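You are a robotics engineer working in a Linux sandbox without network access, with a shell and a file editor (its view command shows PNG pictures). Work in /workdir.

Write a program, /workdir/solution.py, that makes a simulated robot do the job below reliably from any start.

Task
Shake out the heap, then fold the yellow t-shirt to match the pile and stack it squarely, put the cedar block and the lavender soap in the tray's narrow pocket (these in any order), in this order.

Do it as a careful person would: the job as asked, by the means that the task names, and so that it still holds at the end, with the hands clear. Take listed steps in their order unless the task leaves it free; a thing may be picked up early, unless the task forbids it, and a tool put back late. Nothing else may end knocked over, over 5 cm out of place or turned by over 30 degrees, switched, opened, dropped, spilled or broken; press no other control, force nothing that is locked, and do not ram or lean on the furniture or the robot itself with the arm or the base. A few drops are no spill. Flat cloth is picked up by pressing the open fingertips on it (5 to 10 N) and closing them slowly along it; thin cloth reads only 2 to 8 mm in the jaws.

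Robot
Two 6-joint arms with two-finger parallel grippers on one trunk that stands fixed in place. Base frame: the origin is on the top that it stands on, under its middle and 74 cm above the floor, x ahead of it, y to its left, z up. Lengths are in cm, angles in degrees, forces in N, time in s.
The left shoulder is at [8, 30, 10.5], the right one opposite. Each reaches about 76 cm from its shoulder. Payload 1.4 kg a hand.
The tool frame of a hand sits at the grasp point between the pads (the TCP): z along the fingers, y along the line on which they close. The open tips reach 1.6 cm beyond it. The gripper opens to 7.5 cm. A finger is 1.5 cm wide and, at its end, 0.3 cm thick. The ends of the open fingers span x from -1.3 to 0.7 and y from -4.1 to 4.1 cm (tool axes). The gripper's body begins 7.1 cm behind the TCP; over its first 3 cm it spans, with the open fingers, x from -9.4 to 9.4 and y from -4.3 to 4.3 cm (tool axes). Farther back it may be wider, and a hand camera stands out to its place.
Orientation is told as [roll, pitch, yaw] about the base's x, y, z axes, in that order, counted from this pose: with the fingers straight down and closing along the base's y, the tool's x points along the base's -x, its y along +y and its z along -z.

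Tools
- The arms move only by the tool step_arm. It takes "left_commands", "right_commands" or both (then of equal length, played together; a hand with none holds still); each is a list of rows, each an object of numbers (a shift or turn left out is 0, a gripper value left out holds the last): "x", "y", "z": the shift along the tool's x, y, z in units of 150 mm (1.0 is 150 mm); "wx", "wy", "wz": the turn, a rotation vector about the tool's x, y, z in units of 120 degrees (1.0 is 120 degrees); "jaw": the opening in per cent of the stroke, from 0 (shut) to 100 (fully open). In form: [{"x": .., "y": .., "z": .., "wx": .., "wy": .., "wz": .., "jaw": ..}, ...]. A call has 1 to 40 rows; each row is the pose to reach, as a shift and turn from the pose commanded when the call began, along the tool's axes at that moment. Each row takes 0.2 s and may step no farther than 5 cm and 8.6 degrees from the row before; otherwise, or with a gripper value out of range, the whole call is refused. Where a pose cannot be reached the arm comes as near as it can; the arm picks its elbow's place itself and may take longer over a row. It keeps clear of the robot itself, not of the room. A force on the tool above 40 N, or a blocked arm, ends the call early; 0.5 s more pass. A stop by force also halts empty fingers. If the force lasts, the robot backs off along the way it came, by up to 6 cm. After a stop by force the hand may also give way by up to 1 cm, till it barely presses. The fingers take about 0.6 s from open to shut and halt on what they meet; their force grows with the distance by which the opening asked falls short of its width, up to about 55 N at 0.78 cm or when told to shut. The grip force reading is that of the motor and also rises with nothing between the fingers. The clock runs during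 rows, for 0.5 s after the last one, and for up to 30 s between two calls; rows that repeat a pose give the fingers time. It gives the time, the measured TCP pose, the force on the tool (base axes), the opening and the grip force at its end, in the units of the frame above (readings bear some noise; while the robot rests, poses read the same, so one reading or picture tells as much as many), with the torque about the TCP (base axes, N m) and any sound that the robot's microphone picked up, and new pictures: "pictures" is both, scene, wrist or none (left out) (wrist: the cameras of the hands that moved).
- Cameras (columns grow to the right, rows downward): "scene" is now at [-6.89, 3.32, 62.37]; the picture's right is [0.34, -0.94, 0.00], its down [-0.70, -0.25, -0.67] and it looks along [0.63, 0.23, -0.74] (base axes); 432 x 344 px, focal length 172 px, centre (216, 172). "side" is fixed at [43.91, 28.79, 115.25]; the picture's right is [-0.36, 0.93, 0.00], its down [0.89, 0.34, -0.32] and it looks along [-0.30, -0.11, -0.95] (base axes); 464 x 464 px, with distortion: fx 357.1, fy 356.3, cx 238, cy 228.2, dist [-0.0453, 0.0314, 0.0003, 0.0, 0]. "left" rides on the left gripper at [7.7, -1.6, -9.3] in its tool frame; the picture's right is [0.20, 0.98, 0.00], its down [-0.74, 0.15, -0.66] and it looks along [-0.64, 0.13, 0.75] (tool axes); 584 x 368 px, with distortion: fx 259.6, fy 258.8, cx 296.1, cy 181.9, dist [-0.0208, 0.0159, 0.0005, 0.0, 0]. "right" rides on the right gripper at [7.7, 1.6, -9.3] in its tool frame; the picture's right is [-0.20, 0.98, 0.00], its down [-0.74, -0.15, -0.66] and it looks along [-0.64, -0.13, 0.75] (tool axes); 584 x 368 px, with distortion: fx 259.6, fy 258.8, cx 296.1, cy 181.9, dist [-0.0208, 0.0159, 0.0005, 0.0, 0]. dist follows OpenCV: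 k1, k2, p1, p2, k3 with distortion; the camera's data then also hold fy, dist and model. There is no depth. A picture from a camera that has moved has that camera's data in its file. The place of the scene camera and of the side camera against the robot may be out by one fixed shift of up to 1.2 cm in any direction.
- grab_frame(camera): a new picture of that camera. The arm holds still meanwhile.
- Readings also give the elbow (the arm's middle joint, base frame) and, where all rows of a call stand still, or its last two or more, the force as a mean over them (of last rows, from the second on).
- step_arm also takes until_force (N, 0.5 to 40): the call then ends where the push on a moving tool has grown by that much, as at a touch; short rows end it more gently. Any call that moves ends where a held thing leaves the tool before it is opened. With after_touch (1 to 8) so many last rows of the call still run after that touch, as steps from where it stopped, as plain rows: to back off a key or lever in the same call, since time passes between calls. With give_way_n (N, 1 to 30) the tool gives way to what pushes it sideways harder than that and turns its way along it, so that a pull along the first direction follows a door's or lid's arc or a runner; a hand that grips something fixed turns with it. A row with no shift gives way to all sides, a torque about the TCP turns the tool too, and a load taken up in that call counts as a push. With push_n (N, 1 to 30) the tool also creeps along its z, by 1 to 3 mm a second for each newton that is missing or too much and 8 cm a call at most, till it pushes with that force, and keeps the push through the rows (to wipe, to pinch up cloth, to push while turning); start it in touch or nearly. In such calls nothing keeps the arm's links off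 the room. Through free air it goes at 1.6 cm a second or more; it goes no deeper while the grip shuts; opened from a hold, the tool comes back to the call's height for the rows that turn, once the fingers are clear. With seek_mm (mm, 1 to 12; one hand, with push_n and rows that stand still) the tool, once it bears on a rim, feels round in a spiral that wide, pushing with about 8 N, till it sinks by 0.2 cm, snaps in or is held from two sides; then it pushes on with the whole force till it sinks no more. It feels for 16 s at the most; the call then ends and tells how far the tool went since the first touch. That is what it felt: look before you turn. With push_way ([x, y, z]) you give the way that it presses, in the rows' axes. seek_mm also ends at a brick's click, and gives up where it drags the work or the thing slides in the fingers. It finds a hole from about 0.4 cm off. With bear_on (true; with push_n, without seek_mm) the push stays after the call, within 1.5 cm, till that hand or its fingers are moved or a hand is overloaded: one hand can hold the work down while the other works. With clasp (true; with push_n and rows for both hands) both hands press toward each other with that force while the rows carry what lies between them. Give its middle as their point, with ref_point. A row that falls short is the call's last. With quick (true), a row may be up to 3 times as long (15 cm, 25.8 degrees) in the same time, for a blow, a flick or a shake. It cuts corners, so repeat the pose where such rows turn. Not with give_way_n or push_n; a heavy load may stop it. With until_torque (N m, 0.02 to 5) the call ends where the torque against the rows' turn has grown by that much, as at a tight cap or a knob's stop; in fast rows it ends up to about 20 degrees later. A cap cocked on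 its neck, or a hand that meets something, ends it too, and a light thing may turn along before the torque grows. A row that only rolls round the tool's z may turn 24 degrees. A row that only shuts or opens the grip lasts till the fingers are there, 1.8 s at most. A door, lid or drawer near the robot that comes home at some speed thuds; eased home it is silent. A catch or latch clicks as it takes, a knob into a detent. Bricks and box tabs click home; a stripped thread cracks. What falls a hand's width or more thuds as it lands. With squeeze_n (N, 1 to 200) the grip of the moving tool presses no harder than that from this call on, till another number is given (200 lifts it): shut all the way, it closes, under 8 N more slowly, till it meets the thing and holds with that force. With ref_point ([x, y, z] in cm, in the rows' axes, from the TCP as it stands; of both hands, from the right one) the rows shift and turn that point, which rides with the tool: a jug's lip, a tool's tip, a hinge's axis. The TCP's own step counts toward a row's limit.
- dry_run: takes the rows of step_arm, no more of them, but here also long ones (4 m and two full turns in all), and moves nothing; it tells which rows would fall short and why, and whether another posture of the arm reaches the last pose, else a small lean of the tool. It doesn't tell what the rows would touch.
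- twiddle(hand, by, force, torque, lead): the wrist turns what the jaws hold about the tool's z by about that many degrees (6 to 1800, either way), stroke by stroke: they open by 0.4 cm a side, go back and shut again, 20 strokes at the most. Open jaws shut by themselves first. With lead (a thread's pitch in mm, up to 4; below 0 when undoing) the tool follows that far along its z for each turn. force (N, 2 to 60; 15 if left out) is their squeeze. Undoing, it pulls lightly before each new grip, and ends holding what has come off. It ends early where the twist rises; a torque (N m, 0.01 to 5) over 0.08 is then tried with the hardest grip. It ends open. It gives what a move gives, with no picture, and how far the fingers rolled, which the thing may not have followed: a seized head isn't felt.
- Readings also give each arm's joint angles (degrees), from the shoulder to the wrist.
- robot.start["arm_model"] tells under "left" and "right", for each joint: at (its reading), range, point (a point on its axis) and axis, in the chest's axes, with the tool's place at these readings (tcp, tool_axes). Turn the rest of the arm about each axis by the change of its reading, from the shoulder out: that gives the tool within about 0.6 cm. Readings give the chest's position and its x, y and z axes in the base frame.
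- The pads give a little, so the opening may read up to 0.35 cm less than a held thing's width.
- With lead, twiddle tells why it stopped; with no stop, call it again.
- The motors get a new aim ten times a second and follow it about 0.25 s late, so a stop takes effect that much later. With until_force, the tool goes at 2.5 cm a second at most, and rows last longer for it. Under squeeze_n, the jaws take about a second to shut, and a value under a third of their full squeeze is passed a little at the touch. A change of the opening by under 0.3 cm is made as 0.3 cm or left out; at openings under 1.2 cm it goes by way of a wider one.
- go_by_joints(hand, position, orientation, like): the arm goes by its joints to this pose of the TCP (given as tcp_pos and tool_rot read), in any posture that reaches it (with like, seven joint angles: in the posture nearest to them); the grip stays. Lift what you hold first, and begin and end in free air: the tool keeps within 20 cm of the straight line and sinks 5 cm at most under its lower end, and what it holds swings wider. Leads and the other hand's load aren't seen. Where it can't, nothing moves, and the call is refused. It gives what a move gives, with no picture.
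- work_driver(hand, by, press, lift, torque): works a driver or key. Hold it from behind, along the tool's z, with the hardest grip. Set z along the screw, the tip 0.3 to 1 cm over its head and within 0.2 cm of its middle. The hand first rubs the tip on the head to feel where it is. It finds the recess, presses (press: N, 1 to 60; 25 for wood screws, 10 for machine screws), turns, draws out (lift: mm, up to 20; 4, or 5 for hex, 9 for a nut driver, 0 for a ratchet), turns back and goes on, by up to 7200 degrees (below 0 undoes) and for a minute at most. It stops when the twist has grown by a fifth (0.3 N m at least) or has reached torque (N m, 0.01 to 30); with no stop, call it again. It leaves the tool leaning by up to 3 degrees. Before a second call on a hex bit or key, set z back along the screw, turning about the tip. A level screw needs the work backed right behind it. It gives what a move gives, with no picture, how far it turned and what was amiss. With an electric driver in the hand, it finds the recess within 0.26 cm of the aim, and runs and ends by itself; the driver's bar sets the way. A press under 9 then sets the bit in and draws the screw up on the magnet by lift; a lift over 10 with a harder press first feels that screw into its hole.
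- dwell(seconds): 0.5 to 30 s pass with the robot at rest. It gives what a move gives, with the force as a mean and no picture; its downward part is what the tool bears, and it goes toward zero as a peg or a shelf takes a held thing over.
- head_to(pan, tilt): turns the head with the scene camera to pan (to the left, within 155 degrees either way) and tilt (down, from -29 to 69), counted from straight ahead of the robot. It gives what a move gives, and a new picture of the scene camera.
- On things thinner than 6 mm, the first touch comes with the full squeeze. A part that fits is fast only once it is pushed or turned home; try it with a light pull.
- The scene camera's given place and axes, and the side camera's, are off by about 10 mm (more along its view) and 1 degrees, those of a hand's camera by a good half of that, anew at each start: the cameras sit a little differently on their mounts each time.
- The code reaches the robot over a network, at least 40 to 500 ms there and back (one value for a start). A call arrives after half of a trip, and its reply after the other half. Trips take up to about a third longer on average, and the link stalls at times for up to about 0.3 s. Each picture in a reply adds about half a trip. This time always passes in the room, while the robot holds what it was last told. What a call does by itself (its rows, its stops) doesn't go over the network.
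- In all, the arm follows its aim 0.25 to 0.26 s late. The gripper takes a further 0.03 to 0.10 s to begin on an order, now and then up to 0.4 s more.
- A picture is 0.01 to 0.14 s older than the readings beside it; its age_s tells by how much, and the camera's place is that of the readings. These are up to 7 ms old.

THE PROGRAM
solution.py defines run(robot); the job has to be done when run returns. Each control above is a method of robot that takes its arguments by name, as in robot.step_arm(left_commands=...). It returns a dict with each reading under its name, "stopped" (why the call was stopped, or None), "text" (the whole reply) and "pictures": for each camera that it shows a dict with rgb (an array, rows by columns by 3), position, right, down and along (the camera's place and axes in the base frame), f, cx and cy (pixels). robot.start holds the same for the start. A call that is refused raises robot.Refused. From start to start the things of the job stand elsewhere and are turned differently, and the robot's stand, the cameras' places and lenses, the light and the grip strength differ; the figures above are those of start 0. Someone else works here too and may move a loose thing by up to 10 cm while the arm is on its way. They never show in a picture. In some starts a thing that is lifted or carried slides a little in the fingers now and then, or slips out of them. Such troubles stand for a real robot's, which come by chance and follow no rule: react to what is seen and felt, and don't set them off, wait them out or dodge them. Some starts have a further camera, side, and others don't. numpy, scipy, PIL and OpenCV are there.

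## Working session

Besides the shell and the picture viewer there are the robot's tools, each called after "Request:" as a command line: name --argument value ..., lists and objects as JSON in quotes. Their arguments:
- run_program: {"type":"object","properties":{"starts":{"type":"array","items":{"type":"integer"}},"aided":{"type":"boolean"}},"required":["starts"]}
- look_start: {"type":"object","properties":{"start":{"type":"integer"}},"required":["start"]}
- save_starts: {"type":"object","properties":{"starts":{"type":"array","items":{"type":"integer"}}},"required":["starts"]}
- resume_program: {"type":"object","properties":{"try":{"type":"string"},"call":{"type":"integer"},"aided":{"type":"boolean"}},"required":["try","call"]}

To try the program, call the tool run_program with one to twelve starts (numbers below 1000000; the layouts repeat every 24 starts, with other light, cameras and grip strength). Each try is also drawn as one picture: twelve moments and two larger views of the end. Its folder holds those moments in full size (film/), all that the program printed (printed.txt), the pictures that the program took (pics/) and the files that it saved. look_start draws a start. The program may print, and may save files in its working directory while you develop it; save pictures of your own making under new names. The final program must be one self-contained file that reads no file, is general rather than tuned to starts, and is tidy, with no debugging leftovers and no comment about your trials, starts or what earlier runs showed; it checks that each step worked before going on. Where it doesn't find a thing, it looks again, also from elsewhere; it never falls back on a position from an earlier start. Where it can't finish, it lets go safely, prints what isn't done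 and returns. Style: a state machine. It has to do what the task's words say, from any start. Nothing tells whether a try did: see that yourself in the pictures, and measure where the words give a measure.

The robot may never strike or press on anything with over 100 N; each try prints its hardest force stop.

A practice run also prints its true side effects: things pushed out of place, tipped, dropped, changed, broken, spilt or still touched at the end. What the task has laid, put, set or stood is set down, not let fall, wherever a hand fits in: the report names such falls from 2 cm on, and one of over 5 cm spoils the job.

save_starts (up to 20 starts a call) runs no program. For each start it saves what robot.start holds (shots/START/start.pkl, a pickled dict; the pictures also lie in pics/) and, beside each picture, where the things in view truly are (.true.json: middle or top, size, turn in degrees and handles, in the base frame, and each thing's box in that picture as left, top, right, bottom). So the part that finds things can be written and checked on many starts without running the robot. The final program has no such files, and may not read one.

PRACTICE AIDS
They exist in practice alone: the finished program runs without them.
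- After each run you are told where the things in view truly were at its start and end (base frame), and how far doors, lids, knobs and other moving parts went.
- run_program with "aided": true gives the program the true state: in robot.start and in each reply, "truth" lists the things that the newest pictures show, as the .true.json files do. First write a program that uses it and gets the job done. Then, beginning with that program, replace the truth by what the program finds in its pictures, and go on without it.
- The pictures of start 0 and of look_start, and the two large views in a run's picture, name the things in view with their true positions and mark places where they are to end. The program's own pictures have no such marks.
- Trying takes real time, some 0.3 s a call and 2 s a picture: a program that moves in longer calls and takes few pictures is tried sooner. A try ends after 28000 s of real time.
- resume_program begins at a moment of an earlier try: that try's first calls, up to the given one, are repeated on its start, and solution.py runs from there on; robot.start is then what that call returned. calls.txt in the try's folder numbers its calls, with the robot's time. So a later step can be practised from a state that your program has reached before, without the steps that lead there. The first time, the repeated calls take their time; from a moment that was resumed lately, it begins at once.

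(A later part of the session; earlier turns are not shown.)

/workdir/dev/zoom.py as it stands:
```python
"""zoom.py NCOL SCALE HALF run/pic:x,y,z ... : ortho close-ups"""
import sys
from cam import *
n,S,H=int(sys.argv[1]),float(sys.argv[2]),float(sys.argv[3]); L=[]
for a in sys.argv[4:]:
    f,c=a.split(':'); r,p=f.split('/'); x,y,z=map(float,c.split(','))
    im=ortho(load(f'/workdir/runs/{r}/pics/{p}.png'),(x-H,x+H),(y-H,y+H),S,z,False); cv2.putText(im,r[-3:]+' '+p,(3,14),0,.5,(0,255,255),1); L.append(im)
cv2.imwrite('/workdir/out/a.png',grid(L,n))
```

View /workdir/out/a.png

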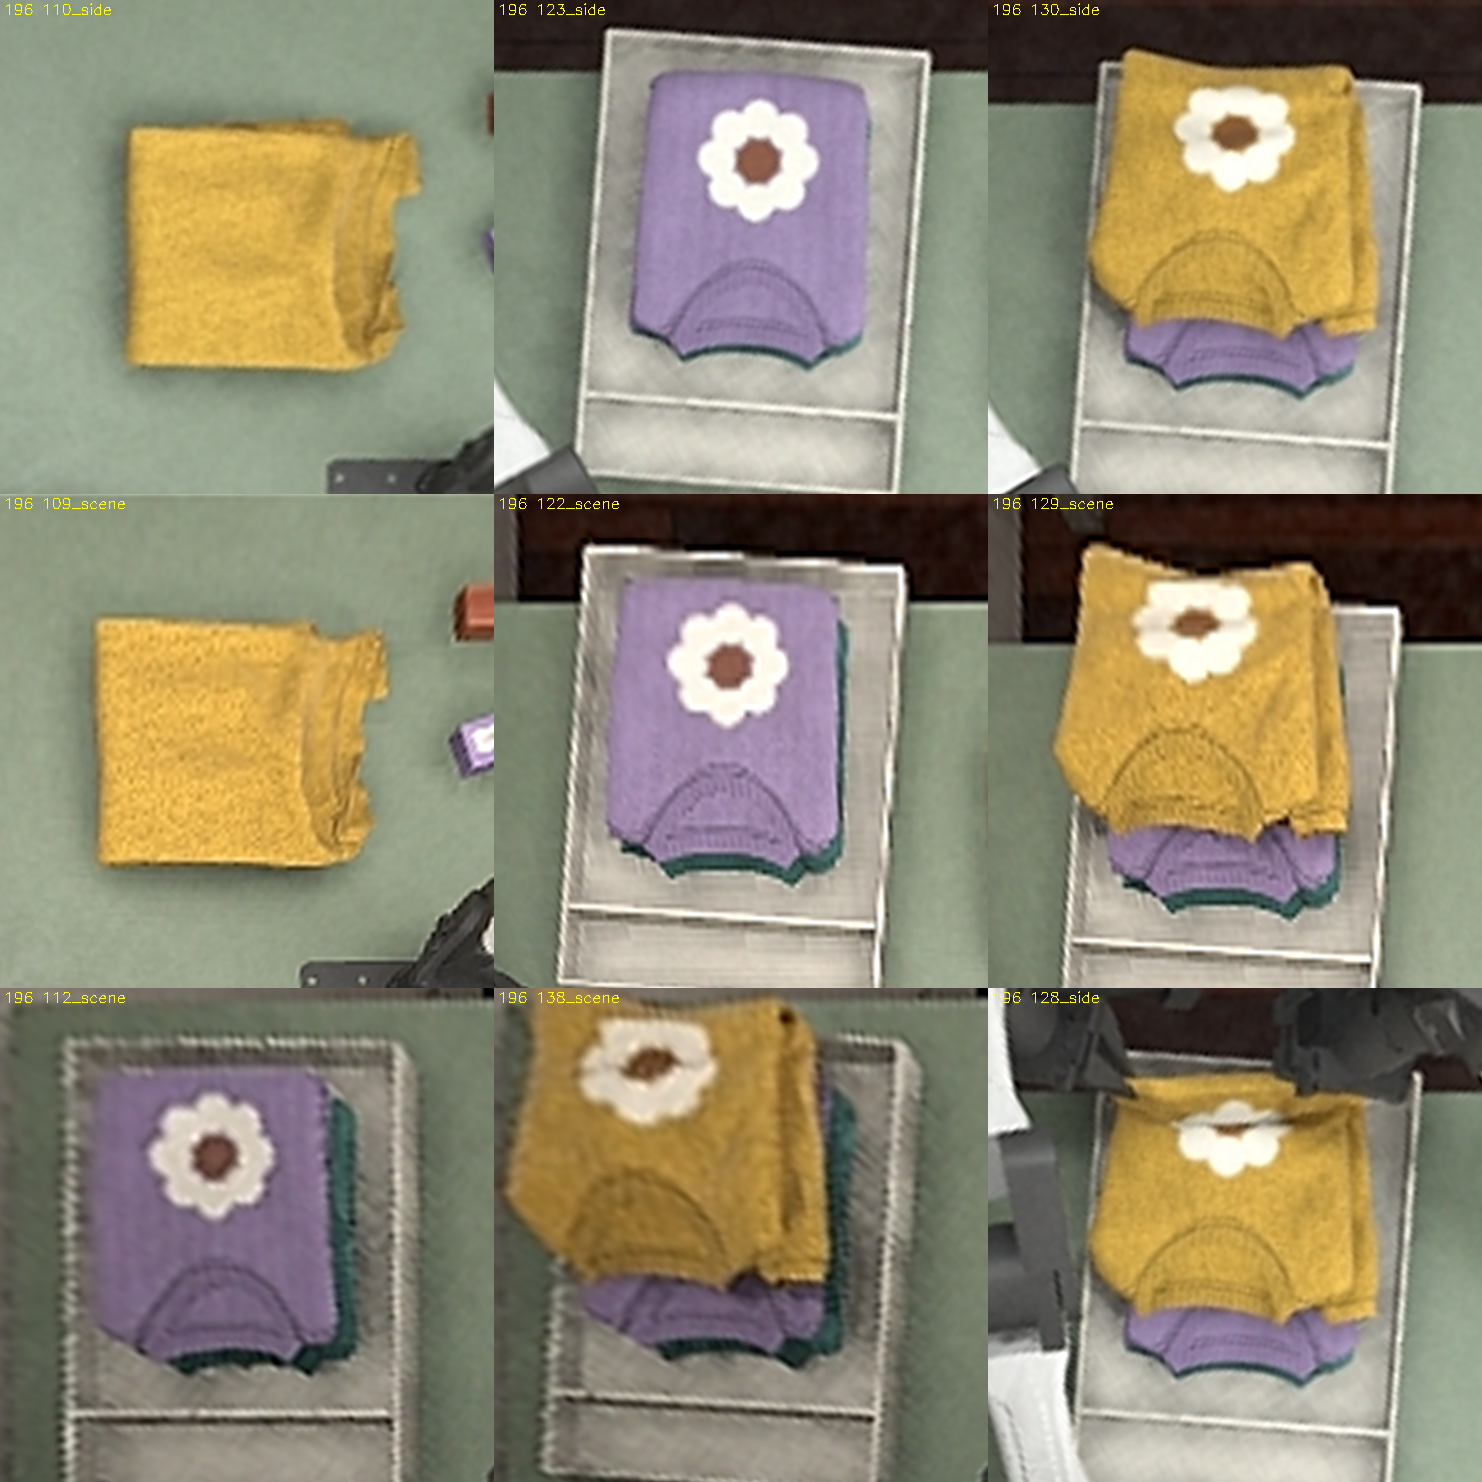

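```bash
cd /workdir; ls runs/024_start196/film runs/019_start196/pics | tr '\n' ' '; python3 - <<'E'
import cv2,numpy as np
def c(f,x0,y0,x1,y1,s): return cv2.resize(cv2.imread('runs/'+f)[y0:y1,x0:x1],None,fx=s,fy=s,interpolation=cv2.INTER_CUBIC)
a=c('024_start196/pics/125_scene.png',70,70,250,250,4); b=c('024_start196/pics/127_scene.png',70,70,250,250,4)
cv2.imwrite('out/a.png',np.hstack([a,b]))
E
```

```text
runs/019_start196/pics: 093_side.json 093_side.png 097_scene.json 097_scene.png 101_scene.json 101_scene.png 102_side.json 102_side.png 103_scene.json 103_scene.png 104_side.json 104_side.png 107_scene.json 107_scene.png 108_side.json 108_side.png 112_scene.json 112_scene.png 113_side.json 113_side.png 115_scene.json 115_scene.png 116_side.json 116_side.png 117_scene.json 117_scene.png 118_side.json 118_side.png  runs/024_start196/film: 00_159s.png 01_174s.png 02_194s.png 03_217s.png 04_225s.png 05_245s.png 06_266s.png 07_273s.png 08_290s.png 09_319s.png 10_352s.png 11_357s.png 
```

View /workdir/out/a.png

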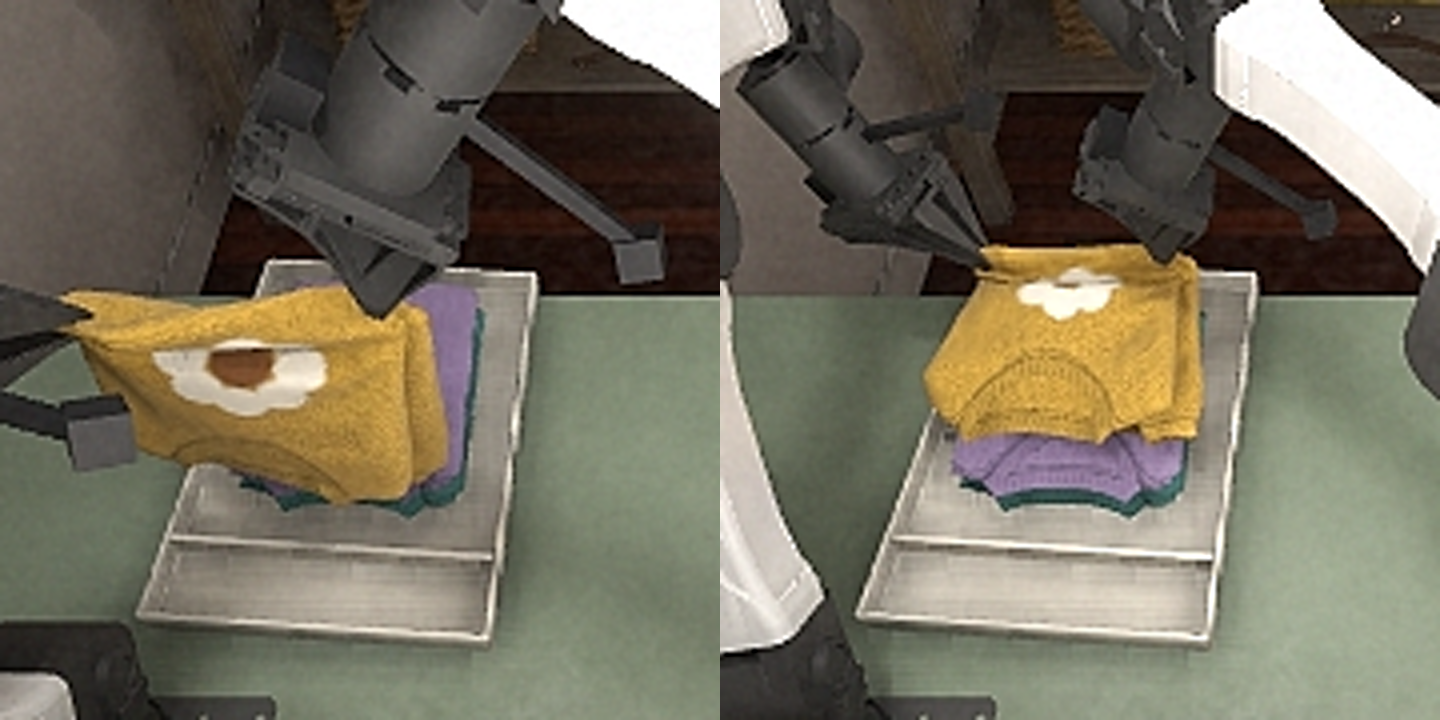

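```bash
cd /workdir; cut -c1-200 runs/019_start196/log.txt | tail -32; cd dev; python3 zoom.py 3 13 17 019_start196/104_side:21,-14,1.5 019_start196/118_side:33,5,1.5 019_start196/117_scene:33,5,1.5
```

```text
[2] go_b survey t=162.5 real=4 | l [24.0,42.0,15.1] [0,0,0] F[2,0,0] o3.01 g0
[3] go_b survey t=163.5 real=5 | r [24.0,-42.1,15.1] [0,0,0] F[2,-1,2] o2.98 g0
[4] head survey t=164.7 real=7
{'left': array([ 28.8,  17.2,   0.7,  31.7, -30.7,   1.2]), 'right': array([13.2, 15.7,  0.7,  4.2, -1.4,  2.3])}
   gap 1.5 row 7 own 3.1 row 5 of 19
[5] step fold_half/pinch t=170.8 real=44 | l [28.8,16.7,2.4] [-1,32,32] F[1,0,7] o0.24 g55 | r [13.1,15.5,2.6] [3,2,4] F[1,0,7] o0.35 g56
   gap 3.4 row 2 own -1.1 row 12 of 23
[6] step fold_half/follow/carry t=176.8 real=111 | l [28.9,-18.2,4.4] [-27,22,-2] F[0,-1,1] o0.24 g55 | r [13.9,-18.0,4.2] [17,-15,-6] F[-2,2,2] o0.34 g55
   shirt [[[18.4,-17.7,4.0],[26.2,-17.5,3.5],[16.4,-15.8,1.4],[23.2,-16.9,0.6]],'neck',[21.6,-24.3,0.2],'open',0.27,'top',5.1]
   gap 4.4 row 0 own -0.7 row 5 of 24
[9] step fold_half/aside t=184.6 real=188 | l [29.0,-20.9,4.2] [-33,19,-5] F[-5,7,0] o2.53 g0 | r [14.1,-19.1,4.0] [17,-15,-6] F[-1,1,1] o2.53 g0
   > right hand out of reach, approached as far as the arm can: row 5 (row 5: the arm would meet the robot's body; short by 1.4 cm and 0.0 degrees)
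   shirt [[[18.7,-19.8,3.0],[25.3,-22.4,3.4],[16.4,-15.9,1.5],[23.3,-17.6,0.7]],'neck',[21.1,-24.9,0.2],'open',0.27,'top',4.9]
[11] go_b fold_half/aside t=186.8 real=210 | r [23.9,-41.8,14.9] [0,-1,0] F[-2,2,-2] o2.53 g0
[12] go_b fold_half/aside t=188.7 real=226 | l [24.4,42.1,15.0] [0,0,0] F[1,0,2] o2.53 g0
   shirt [[[20.4,-20.1,3.0],[27.5,-21.5,1.8],[17.7,-16.1,1.6],[24.7,-16.6,0.7]],'neck',[23.9,-24.1,0.2],'open',0.28,'top',4.7]
flip {'left': array([ 29.1,  -3.6,   1.7, -13.5, -23.8, -24.1]), 'right': array([ 13.2,  -4.5,   1.7, -32.3,  24.5, -24.6])} 21.639966967423277
[15] step flip t=194.6 real=257 | l [29.0,-3.8,2.9] [-27,24,-14] F[0,1,6] o0.64 g37 | r [13.4,-3.9,1.9] [-22,-24,-33] F[1,4,7] o0.62 g25
   gap 2.0 row 20 own -0.7 row 5 of 40
[16] step flip/carry t=200.1 real=323 | l [28.8,-4.2,3.4] [-25,26,-16] F[-7,5,0] o0.64 g38 | r [13.3,-4.7,3.1] [-21,-19,-36] F[-1,-1,0] o0.43 g55
   > left hand out of reach, approached as far as the arm can: row 19 (row 19: the arm would meet the other arm; short by 1.9 cm and 4.0 degrees)
   > right hand out of reach, approached as far as the arm can: row 19 (row 19: the arm would meet the other arm; short by 1.1 cm and 2.0 degrees)
   > the right forearm leant on something, up to 4 N
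A hand fell short of its way.
   shirt [[[19.2,-19.8,2.8],[27.1,-20.7,0.9],[17.0,-15.9,1.6],[24.0,-16.6,0.7]],'neck',[22.8,-24.1,0.2],'open',0.25,'top',4.4]
   gap -0.1 row 3 own 1.2 row 3 of 36
[19] step flip/carry t=209.4 real=427 | l [42.5,12.2,3.8] [11,15,64] F[-4,0,0] o0.57 g34 | r [41.4,-3.3,3.7] [18,-10,64] F[-6,1,0] o0.41 g55
   shirt [[[29.4,-0.4,0.4],[29.5,12.4,1.7],[30.1,2.9,0.3],[27.9,7.2,2.2]],'neck',[24.4,6.4,0.3],'open',0.26,'top',3.9]
[22] step flip/aside t=215.6 real=458 | l [25.0,42.2,14.4] [1,-2,-1] F[3,1,2] o3.98 g0 | r [24.3,-42.3,15.6] [-2,1,-1] F[1,-1,1] o4.0 g0
   shirt [[[29.6,-0.6,0.3],[28.9,12.2,1.5],[30.1,2.8,0.3],[27.7,6.9,2.0]],'neck',[24.0,5.9,0.2],'open',0.28,'top',3.7]
[24] go_b flip/aside t=217.1 real=461 | r [24.1,-42.0,15.0] [0,0,0] F[1,1,1] o4.0 g0
[25] go_b flip/aside t=218.1 real=462 | l [23.9,41.9,14.6] [0,1,0] F[0,1,-1] o3.98 g0
```

View /workdir/out/a.png

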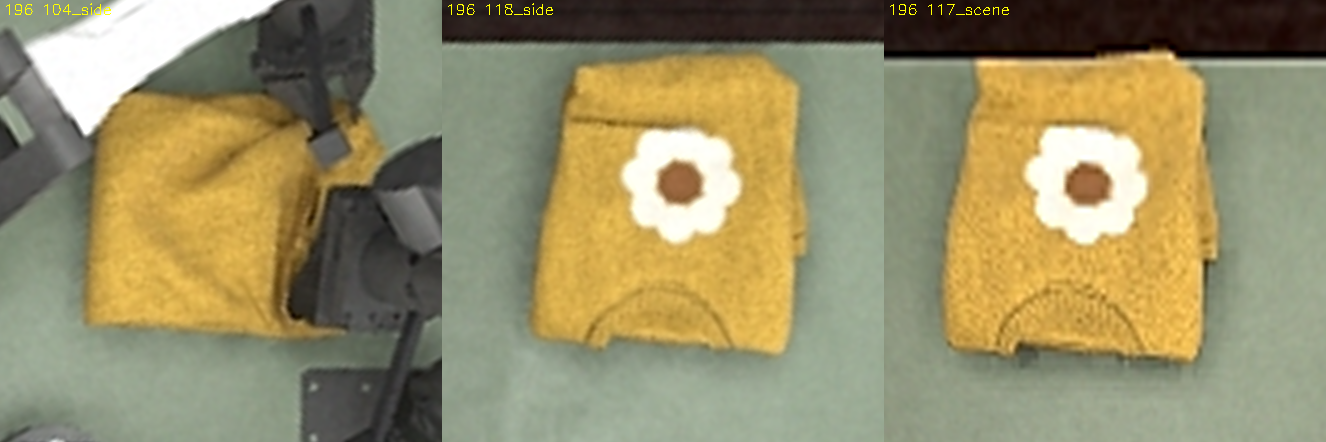

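```bash
cd /workdir && wc -l src/*.py dev/*.py && ls runs | tail -20
```

```text
    43 src/a_head.py
   182 src/b_see.py
    69 src/c_shape.py
   197 src/d_move.py
   457 src/e_job.py
    16 dev/G.py
    41 dev/body.py
    27 dev/bulk.py
    31 dev/cam.py
   360 dev/e_job_015.py
   336 dev/e_job_019.py
    80 dev/exp009.py
    77 dev/exp017.py
    61 dev/exp019.py
     9 dev/gapcheck.py
    64 dev/kin.py
    90 dev/lib.py
    17 dev/limit.py
    45 dev/mock.py
    77 dev/mock2.py
    69 dev/mot.py
    11 dev/orth.py
    18 dev/ov.py
     8 dev/pics.py
    28 dev/probe_sol.py
    17 dev/sheet.py
     8 dev/strip.py
     7 dev/stub_main.py
    14 dev/t_cal.py
    23 dev/t_chk.py
    12 dev/t_heap.py
    28 dev/t_map.py
    24 dev/t_map2.py
    18 dev/t_map3.py
    43 dev/t_opt.py
    20 dev/t_opt2.py
     6 dev/t_opt3.py
    37 dev/t_probe.py
    11 dev/t_probe2.py
    37 dev/t_small.py
    14 dev/t_tip.py
    11 dev/t_two.py
    14 dev/t_wrist.py
    45 dev/wrap.py
     8 dev/zoom.py
  2810 total
016_start196
017_start196
018_start196
019_start196
020_start109
020_start13
020_start133
020_start157
020_start181
020_start205
020_start37
020_start61
020_start85
021_start196
022_start13
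022_start37
022_start61
022_start85
023_start13
024_start196
```

```bash
cd /workdir && cat src/a_head.py src/b_see.py src/c_shape.py
```

```text
"""Shake out and fold the yellow t-shirt, stack it on the pile, then stow the block and the soap.

Lengths are in cm and angles in degrees, in the robot's base frame.
"""
from collections import namedtuple

import cv2
import numpy as np
from scipy import ndimage
from scipy.optimize import least_squares
from scipy.spatial.transform import Rotation, Slerp

HANDS = ("left", "right")
SIDE = {"left": 1, "right": -1}
THINGS = {"block": (5.0, 3.2, 2.0), "soap": (5.6, 3.4, 2.0)}    # length, width and height


class Trouble(Exception):
    """A step did not give the result that the next one needs."""


def vec(*values):
    return np.array(values, float)


def unit(v):
    return np.asarray(v, float) / (np.linalg.norm(v) + 1e-9)


def bearing(v):
    return float(np.degrees(np.arctan2(v[1], v[0])))


def heading(angle):
    return vec(np.cos(np.radians(angle)), np.sin(np.radians(angle)))


def left_of(v):
    return vec(-v[1], v[0])


def wrapped(angle, period=360):
    return (angle + period / 2) % period - period / 2


# ---------------------------------------------------------------- pictures

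# Colours as (log red/green, log blue/green), counted from the table's own colour.
TINTS = {"shirt": (0.29, -0.57), "block": (0.58, -0.15), "soap": (0.19, 0.33), "pile": (0.23, 0.38),
         "tray": (0.2, 0.08)}
PLATE_X, PLATE_Y, PLATE_Z = (2.6, 9.3), 20.0, 0.2     # inner ends of the arms' mounting plates
Box = namedtuple("Box", "middle yaw size contrast")    # size: along the yaw's heading and across it


class Picture:
    """A camera picture with its pose; `mount` is a correction (shift, turn) in the camera's axes."""

    def __init__(self, data, mount=np.zeros(6)):
        self.data = data
        axes = np.array([data["right"], data["down"], data["along"]], float).T
        self.position = np.array(data["position"], float) + axes @ mount[:3]
        self.axes = axes @ Rotation.from_rotvec(np.radians(mount[3:])).as_matrix()
        self.matrix = np.array([[data["f"], 0, data["cx"]], [0, data.get("fy", data["f"]), data["cy"]], [0, 0, 1]])
        self.distortion = np.array(data.get("dist", np.zeros(5)), float)

    def pixels(self, points):
        x, y, z = np.moveaxis((np.asarray(points, float) - self.position) @ self.axes, -1, 0)
        z = np.maximum(z, 1e-3)
        x, y = np.clip(x / z, -3, 3), np.clip(y / z, -3, 3)
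        k1, k2, p1, p2, k3 = self.distortion
        r = x * x + y * y
        gain = 1 + r * (k1 + r * (k2 + r * k3))
        x, y = x * gain + 2 * p1 * x * y + p2 * (r + 2 * x * x), y * gain + p1 * (r + 2 * y * y) + 2 * p2 * x * y
        return np.stack([x, y], -1) * self.matrix.diagonal()[:2] + self.matrix[:2, 2]

    def rays(self, pixels):
        flat = cv2.undistortPoints(np.array(pixels, float).reshape(-1, 1, 2), self.matrix, self.distortion)[:, 0]
        return np.c_[flat, np.ones(len(flat))] @ self.axes.T

    def places(self, pixels, z):
        rays = self.rays(pixels)
        return self.position[:2] + rays[:, :2] * ((z - self.position[2]) / rays[:, 2])[:, None]


class Plan:
    """A picture redrawn from above on the level z: rows run along x, columns along y."""

    def __init__(self, picture, xs, ys, z, table_tint=(0, 0), cell=0.25):
        self.origin, self.cell, self.z, self.eye = vec(xs[0], ys[0]), cell, z, picture.position
        self.x, self.y = np.meshgrid(np.arange(*xs, cell), np.arange(*ys, cell), indexing="ij")
        u, v = np.moveaxis(picture.pixels(np.dstack([self.x, self.y, 0 * self.x + z])).astype(np.float32), -1, 0)
        rgb = np.asarray(picture.data["rgb"], np.float32)
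        self.seen = (u > 1) & (v > 1) & (u < rgb.shape[1] - 2) & (v < rgb.shape[0] - 2)
        self.rgb = cv2.remap(cv2.GaussianBlur(rgb, (0, 0), 0.5), u, v, cv2.INTER_LINEAR, None, cv2.BORDER_REPLICATE)
        red, self.light, blue = np.moveaxis(np.log(self.rgb + 6), -1, 0)
        self.red, self.blue = red - self.light - table_tint[0], blue - self.light - table_tint[1]

    def points(self, mask):
        return np.c_[self.x[mask], self.y[mask]]

    def sample(self, field, points):
        cells = np.moveaxis((np.asarray(points, float) - self.origin) / self.cell, -1, 0)
        return ndimage.map_coordinates(np.asarray(field, np.float32), cells, order=1, mode="nearest")

    def smooth(self, field, cm):
        return cv2.GaussianBlur(np.asarray(field, np.float32), (0, 0), cm / self.cell)

    def disc(self, radius):
        return cv2.getStructuringElement(cv2.MORPH_ELLIPSE, (2 * round(radius / self.cell) + 1,) * 2)

    def opened(self, mask, radius):
        return cv2.morphologyEx(mask.astype(np.uint8), cv2.MORPH_OPEN, self.disc(radius)) > 0

    def closed(self, mask, radius):
        return cv2.morphologyEx(mask.astype(np.uint8), cv2.MORPH_CLOSE, self.disc(radius)) > 0

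    def area(self, mask):
        return mask.sum() * self.cell ** 2

    def blobs(self, mask, least):
        """The connected parts of a mask that are at least so large, largest first."""
        count, labels, stats, _ = cv2.connectedComponentsWithStats(mask.astype(np.uint8))
        order = sorted(range(1, count), key=lambda i: -stats[i, cv2.CC_STAT_AREA])
        return [labels == i for i in order if stats[i, cv2.CC_STAT_AREA] * self.cell ** 2 >= least]

    def outline(self, mask):
        contours, _ = cv2.findContours(mask.astype(np.uint8), cv2.RETR_EXTERNAL, cv2.CHAIN_APPROX_NONE)
        return max(contours, key=len)[:, 0, ::-1] * self.cell + self.origin

    def likeness(self, name, spread=22):
        """What share of the way from the table's colour to the named one each place shows."""
        tint = vec(*TINTS[name])
        along = (self.red * tint[0] + self.blue * tint[1]) / (tint @ tint)
        off = wrapped(np.degrees(np.arctan2(self.blue, self.red)) - bearing(tint))
        return np.clip(along, 0, 1) * (self.seen & (np.abs(off) < spread))

    def box(self, field, middle, yaw, size, heights, reach, swing, give=0.0):
        """Fits an upright box to where `field` is high, within a reach and a swing of the guess.

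        Its sides may give by so much from the size. Gives middle, yaw, size and the contrast at the sides.
        """
        steps = np.arange(-round(reach * 10), round(reach * 10) + 1) / 10
        allowed = np.abs(steps[:, None] + steps) <= give + 0.01
        fits = []
        for turn in yaw + np.linspace(-swing, swing, 25):
            drops = []
            for side in range(4):
                normal, half, breadth = heading(turn + 90 * side), size[side % 2] / 2, size[1 - side % 2] / 2
                z = heights[int((self.eye[:2] - middle) @ normal < half)]
                rim = middle + (half + steps)[:, None, None] * normal + np.linspace(-0.75, 0.75, 14)[:, None] * breadth * left_of(normal)
                rim = self.eye[:2] + (rim - self.eye[:2]) * (self.eye[2] - self.z) / (self.eye[2] - z)
                drops.append(sum(self.sample(field, rim - d * normal) - self.sample(field, rim + d * normal) for d in (0.2, 0.5)).mean(1) / 2)
            pairs = [np.where(allowed, drops[axis][:, None] + drops[axis + 2], -9) for axis in (0, 1)]
            moved = np.array([steps[list(np.unravel_index(pair.argmax(), pair.shape))] for pair in pairs])
            shift = (moved[:, 0] - moved[:, 1]) / 2
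            fits.append(Box(middle + shift[0] * heading(turn) + shift[1] * heading(turn + 90), turn,
                            size + moved.sum(1), sum(pair.max() for pair in pairs) / 4))
        return max(fits, key=lambda fit: fit.contrast)

    def greenest(self):
        """The table's colour, where it fills a good part of the plan."""
        red, blue = self.smooth(self.red, 0.5)[self.seen], self.smooth(self.blue, 0.5)[self.seen]
        bare = red < np.percentile(red, 20) + 0.05
        return vec(np.median(red[bare]), np.median(blue[bare]))


def fit_line(u, v, keep=0.7):
    """v = a + b u through the points that agree best; gives (a, b) and those points."""
    chosen = np.abs(v - np.median(v)) <= np.quantile(np.abs(v - np.median(v)), keep)
    for _ in range(5):
        b, a = np.polyfit(u[chosen], v[chosen], 1)
        miss = np.abs(v - a - b * u)
        chosen = miss <= max(np.quantile(miss, keep), 0.15)
    return (a, b), chosen


def plate_end(picture, tint, side):
    """The pixel of the middle of a mounting plate's inner end."""
    plan = Plan(picture, (-5, 17), sorted((side * 12, side * 32)), PLATE_Z, tint, cell=0.1)
    bare = plan.light - 1.5 * np.clip(plan.red + plan.blue, -0.1, 0.35)
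    middle, half = vec(np.mean(PLATE_X), side * PLATE_Y), np.ptp(PLATE_X) / 2
    shifts = np.stack(np.meshgrid(*[np.arange(-4.5, 4.5, 0.1)] * 2), -1).reshape(-1, 1, 2)
    end = [(x, 0) for x in np.linspace(0.6 - half, half - 0.6, 12)]
    edges = [(end, (0, -side))] + [([(s * half, side * y) for y in np.linspace(0.6, 4, 8)], (s, 0)) for s in (1, -1)]
    score = 0
    for points, normal in edges:
        at, step = middle + shifts + points, 0.25 * vec(*normal)
        score = score + np.sqrt(np.maximum((plan.sample(bare, at + step) - plan.sample(bare, at - step)).mean(1), 0))
    return picture.pixels(np.r_[middle + shifts[score.argmax(), 0], PLATE_Z])


def table_edge(picture, tint, axis, sign, span):
    """Pixels on a straight edge of the table: the front one (axis 0, sign 1) or the right one (1, -1)."""
    plan = Plan(picture, (-16, 76), (-76, 34), 0, tint)
    table = np.hypot(plan.smooth(plan.red, 0.4), plan.smooth(plan.blue, 0.4)) < 0.13
    normal, along = sign * np.eye(2)[axis], np.arange(*span, 0.5)
    lines = np.stack(np.meshgrid(np.arange(28, 70, 0.25), np.arange(-0.07, 0.071, 0.01)), -1).reshape(-1, 2)
    rims = (lines[:, :1] + lines[:, 1:] * along)[..., None] * normal + along[:, None] * np.eye(2)[1 - axis]
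    drops = plan.sample(plan.light, rims - 0.7 * normal) - plan.sample(plan.light, rims + 0.7 * normal)
    drops = np.clip(drops, 0, 0.8) * plan.sample(table & plan.seen, rims - 1.5 * normal)
    best = drops.sum(1).argmax()
    rim, steps = rims[best][drops[best] > 0.5 * drops[best].max()], np.arange(-1.2, 1.21, 0.1)
    falls = np.maximum(-np.diff(plan.sample(np.exp(plan.light), rim[:, None] + steps[:, None] * normal)), 0) ** 2
    rim = rim + (falls @ (steps[1:] - 0.05) / (falls.sum(1) + 1e-6))[:, None] * normal
    rim = rim[fit_line(rim[:, 1 - axis], rim[:, axis])[1]]
    return picture.pixels(np.c_[rim, np.zeros(len(rim))])


def calibrate(data):
    """From a view of the table: the head camera's mounting error, the table's colour, front x and right y."""
    picture = Picture(data)
    tint = Plan(picture, (-6, 32), (-19, 19), 0).greenest()
    ends = [plate_end(picture, tint, side) for side in (1, -1)]
    front, right = table_edge(picture, tint, 0, 1, (-34, 30)), table_edge(picture, tint, 1, -1, (-12, 48))

    def misses(mount):
        trial = Picture(data, mount)
        plates = trial.places(ends, PLATE_Z) - [(np.mean(PLATE_X), side * PLATE_Y) for side in (1, -1)]
        xs, ys = trial.places(front, 0)[:, 0], trial.places(right, 0)[:, 1]
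        return np.r_[plates.ravel() / 0.12, (xs - xs.mean()) / (0.04 * len(xs) ** 0.5),
                     (ys - ys.mean()) / (0.06 * len(ys) ** 0.5), mount / [0.7, 0.7, 1.1, 0.7, 0.7, 0.7]]

    mount = least_squares(misses, np.zeros(6)).x
    picture = Picture(data, mount)
    return mount, tint, picture.places(front, 0)[:, 0].mean(), picture.places(right, 0)[:, 1].mean()


# ---------------------------------------------------------------- outlines

def resampled(outline, step=0.25):
    """A closed outline as evenly spaced, lightly smoothed points that run anticlockwise."""
    if cv2.contourArea(outline.astype(np.float32), oriented=True) < 0:
        outline = outline[::-1]
    ring = ndimage.gaussian_filter1d(outline, 1.2, axis=0, mode="wrap")
    ring = np.vstack([ring, ring[:1]])
    run = np.r_[0, np.cumsum(np.linalg.norm(np.diff(ring, axis=0), axis=1))]
    return np.stack([np.interp(np.arange(0, run[-1], step), run, ring[:, i]) for i in (0, 1)], -1)


def corners(ring, arm=2.5, least=35):
    """The outward corners of a resampled outline: (point, outward direction, bend)."""
    n = int(arm / 0.25)
    before, after = ring - np.roll(ring, n, 0), np.roll(ring, -n, 0) - ring
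    bend = wrapped(np.degrees(np.arctan2(after[:, 1], after[:, 0]) - np.arctan2(before[:, 1], before[:, 0])))
    peaks = np.flatnonzero((bend == ndimage.maximum_filter1d(bend, n, mode="wrap")) & (bend > least))
    return [(ring[i], unit(unit(before[i]) - unit(after[i])), bend[i]) for i in peaks]


def opposite_tips(ring, eye):
    """Two sharp corners far apart, left one first. What lies behind a heap counts less: it may be the heap's top."""
    found, middle = corners(ring), ring.mean(0)
    away = unit(middle - eye[:2])

    def merit(a, b):
        behind = sum(max(0, (p - middle) @ away) for p in (a[0], b[0]))
        return np.linalg.norm(a[0] - b[0]) + 0.06 * (min(a[2], 90) + min(b[2], 90)) - 0.35 * behind

    pairs = [(a, b) for a in found for b in found if a[0][1] > b[0][1] + 6]
    if not pairs:
        raise Trouble("the shirt shows no corners to take")
    return max(pairs, key=lambda pair: merit(*pair))


def side_line(points, normal, span):
    """The straight edge that bounds these points towards `normal`, within a span to the left of it: (normal, offset)."""
    along, out = points @ left_of(normal), points @ normal
    stations = [s for s in np.arange(*span, 0.5) if (np.abs(along - s) < 0.25).any()]
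    if len(stations) < 6:
        raise Trouble("an edge of the shirt is not in view")
    (a, b), _ = fit_line(np.array(stations), np.array([out[np.abs(along - s) < 0.25].max() for s in stations]))
    return unit(normal - b * left_of(normal)), a / np.hypot(1, b)


def hull_moments(points):
    """The middle, the stretch (two numbers for its amount and direction) and the area of the points' hull."""
    m = cv2.moments(cv2.convexHull(np.float32(points)))
    area = m["m00"] + 1e-9
    return vec(m["m10"], m["m01"]) / area, vec(m["mu20"] - m["mu02"], 2 * m["mu11"]) / area, area


def small_things(plan, name, where):
    """What looks like the named thing, as (misfit, middle, yaw of its length), the best match first."""
    length, width, height = THINGS[name]
    like = plan.likeness(name, 20) * (plan.light > np.median(plan.light[plan.seen]) - 0.8) * where
    tinted, found = plan.likeness(name, 90) > 0.5, []
    for part in plan.blobs(plan.closed(like > 0.5, 1.2), 5):
        part = ndimage.binary_fill_holes(part | tinted & (cv2.dilate(part.astype(np.uint8), plan.disc(0.75)) > 0))
        middle, stretch, area = hull_moments(plan.points(part))
        rise = (middle - plan.eye[:2]) * height / (plan.eye[2] - plan.z)
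        signs = np.array([(a, b, c) for a in (-0.5, 0.5) for b in (-0.5, 0.5) for c in (-0.5, 0.5)])
        models = [hull_moments(signs @ [length * heading(yaw), width * heading(yaw + 90), rise]) for yaw in range(180)]
        misses = [np.linalg.norm(model[1] - stretch) + 2 * abs(np.log(area / model[2])) for model in models]
        found.append((min(misses) + 2 * (1 - like[part].mean()), middle, int(np.argmin(misses))))
    return sorted(found, key=lambda thing: thing[0])
```

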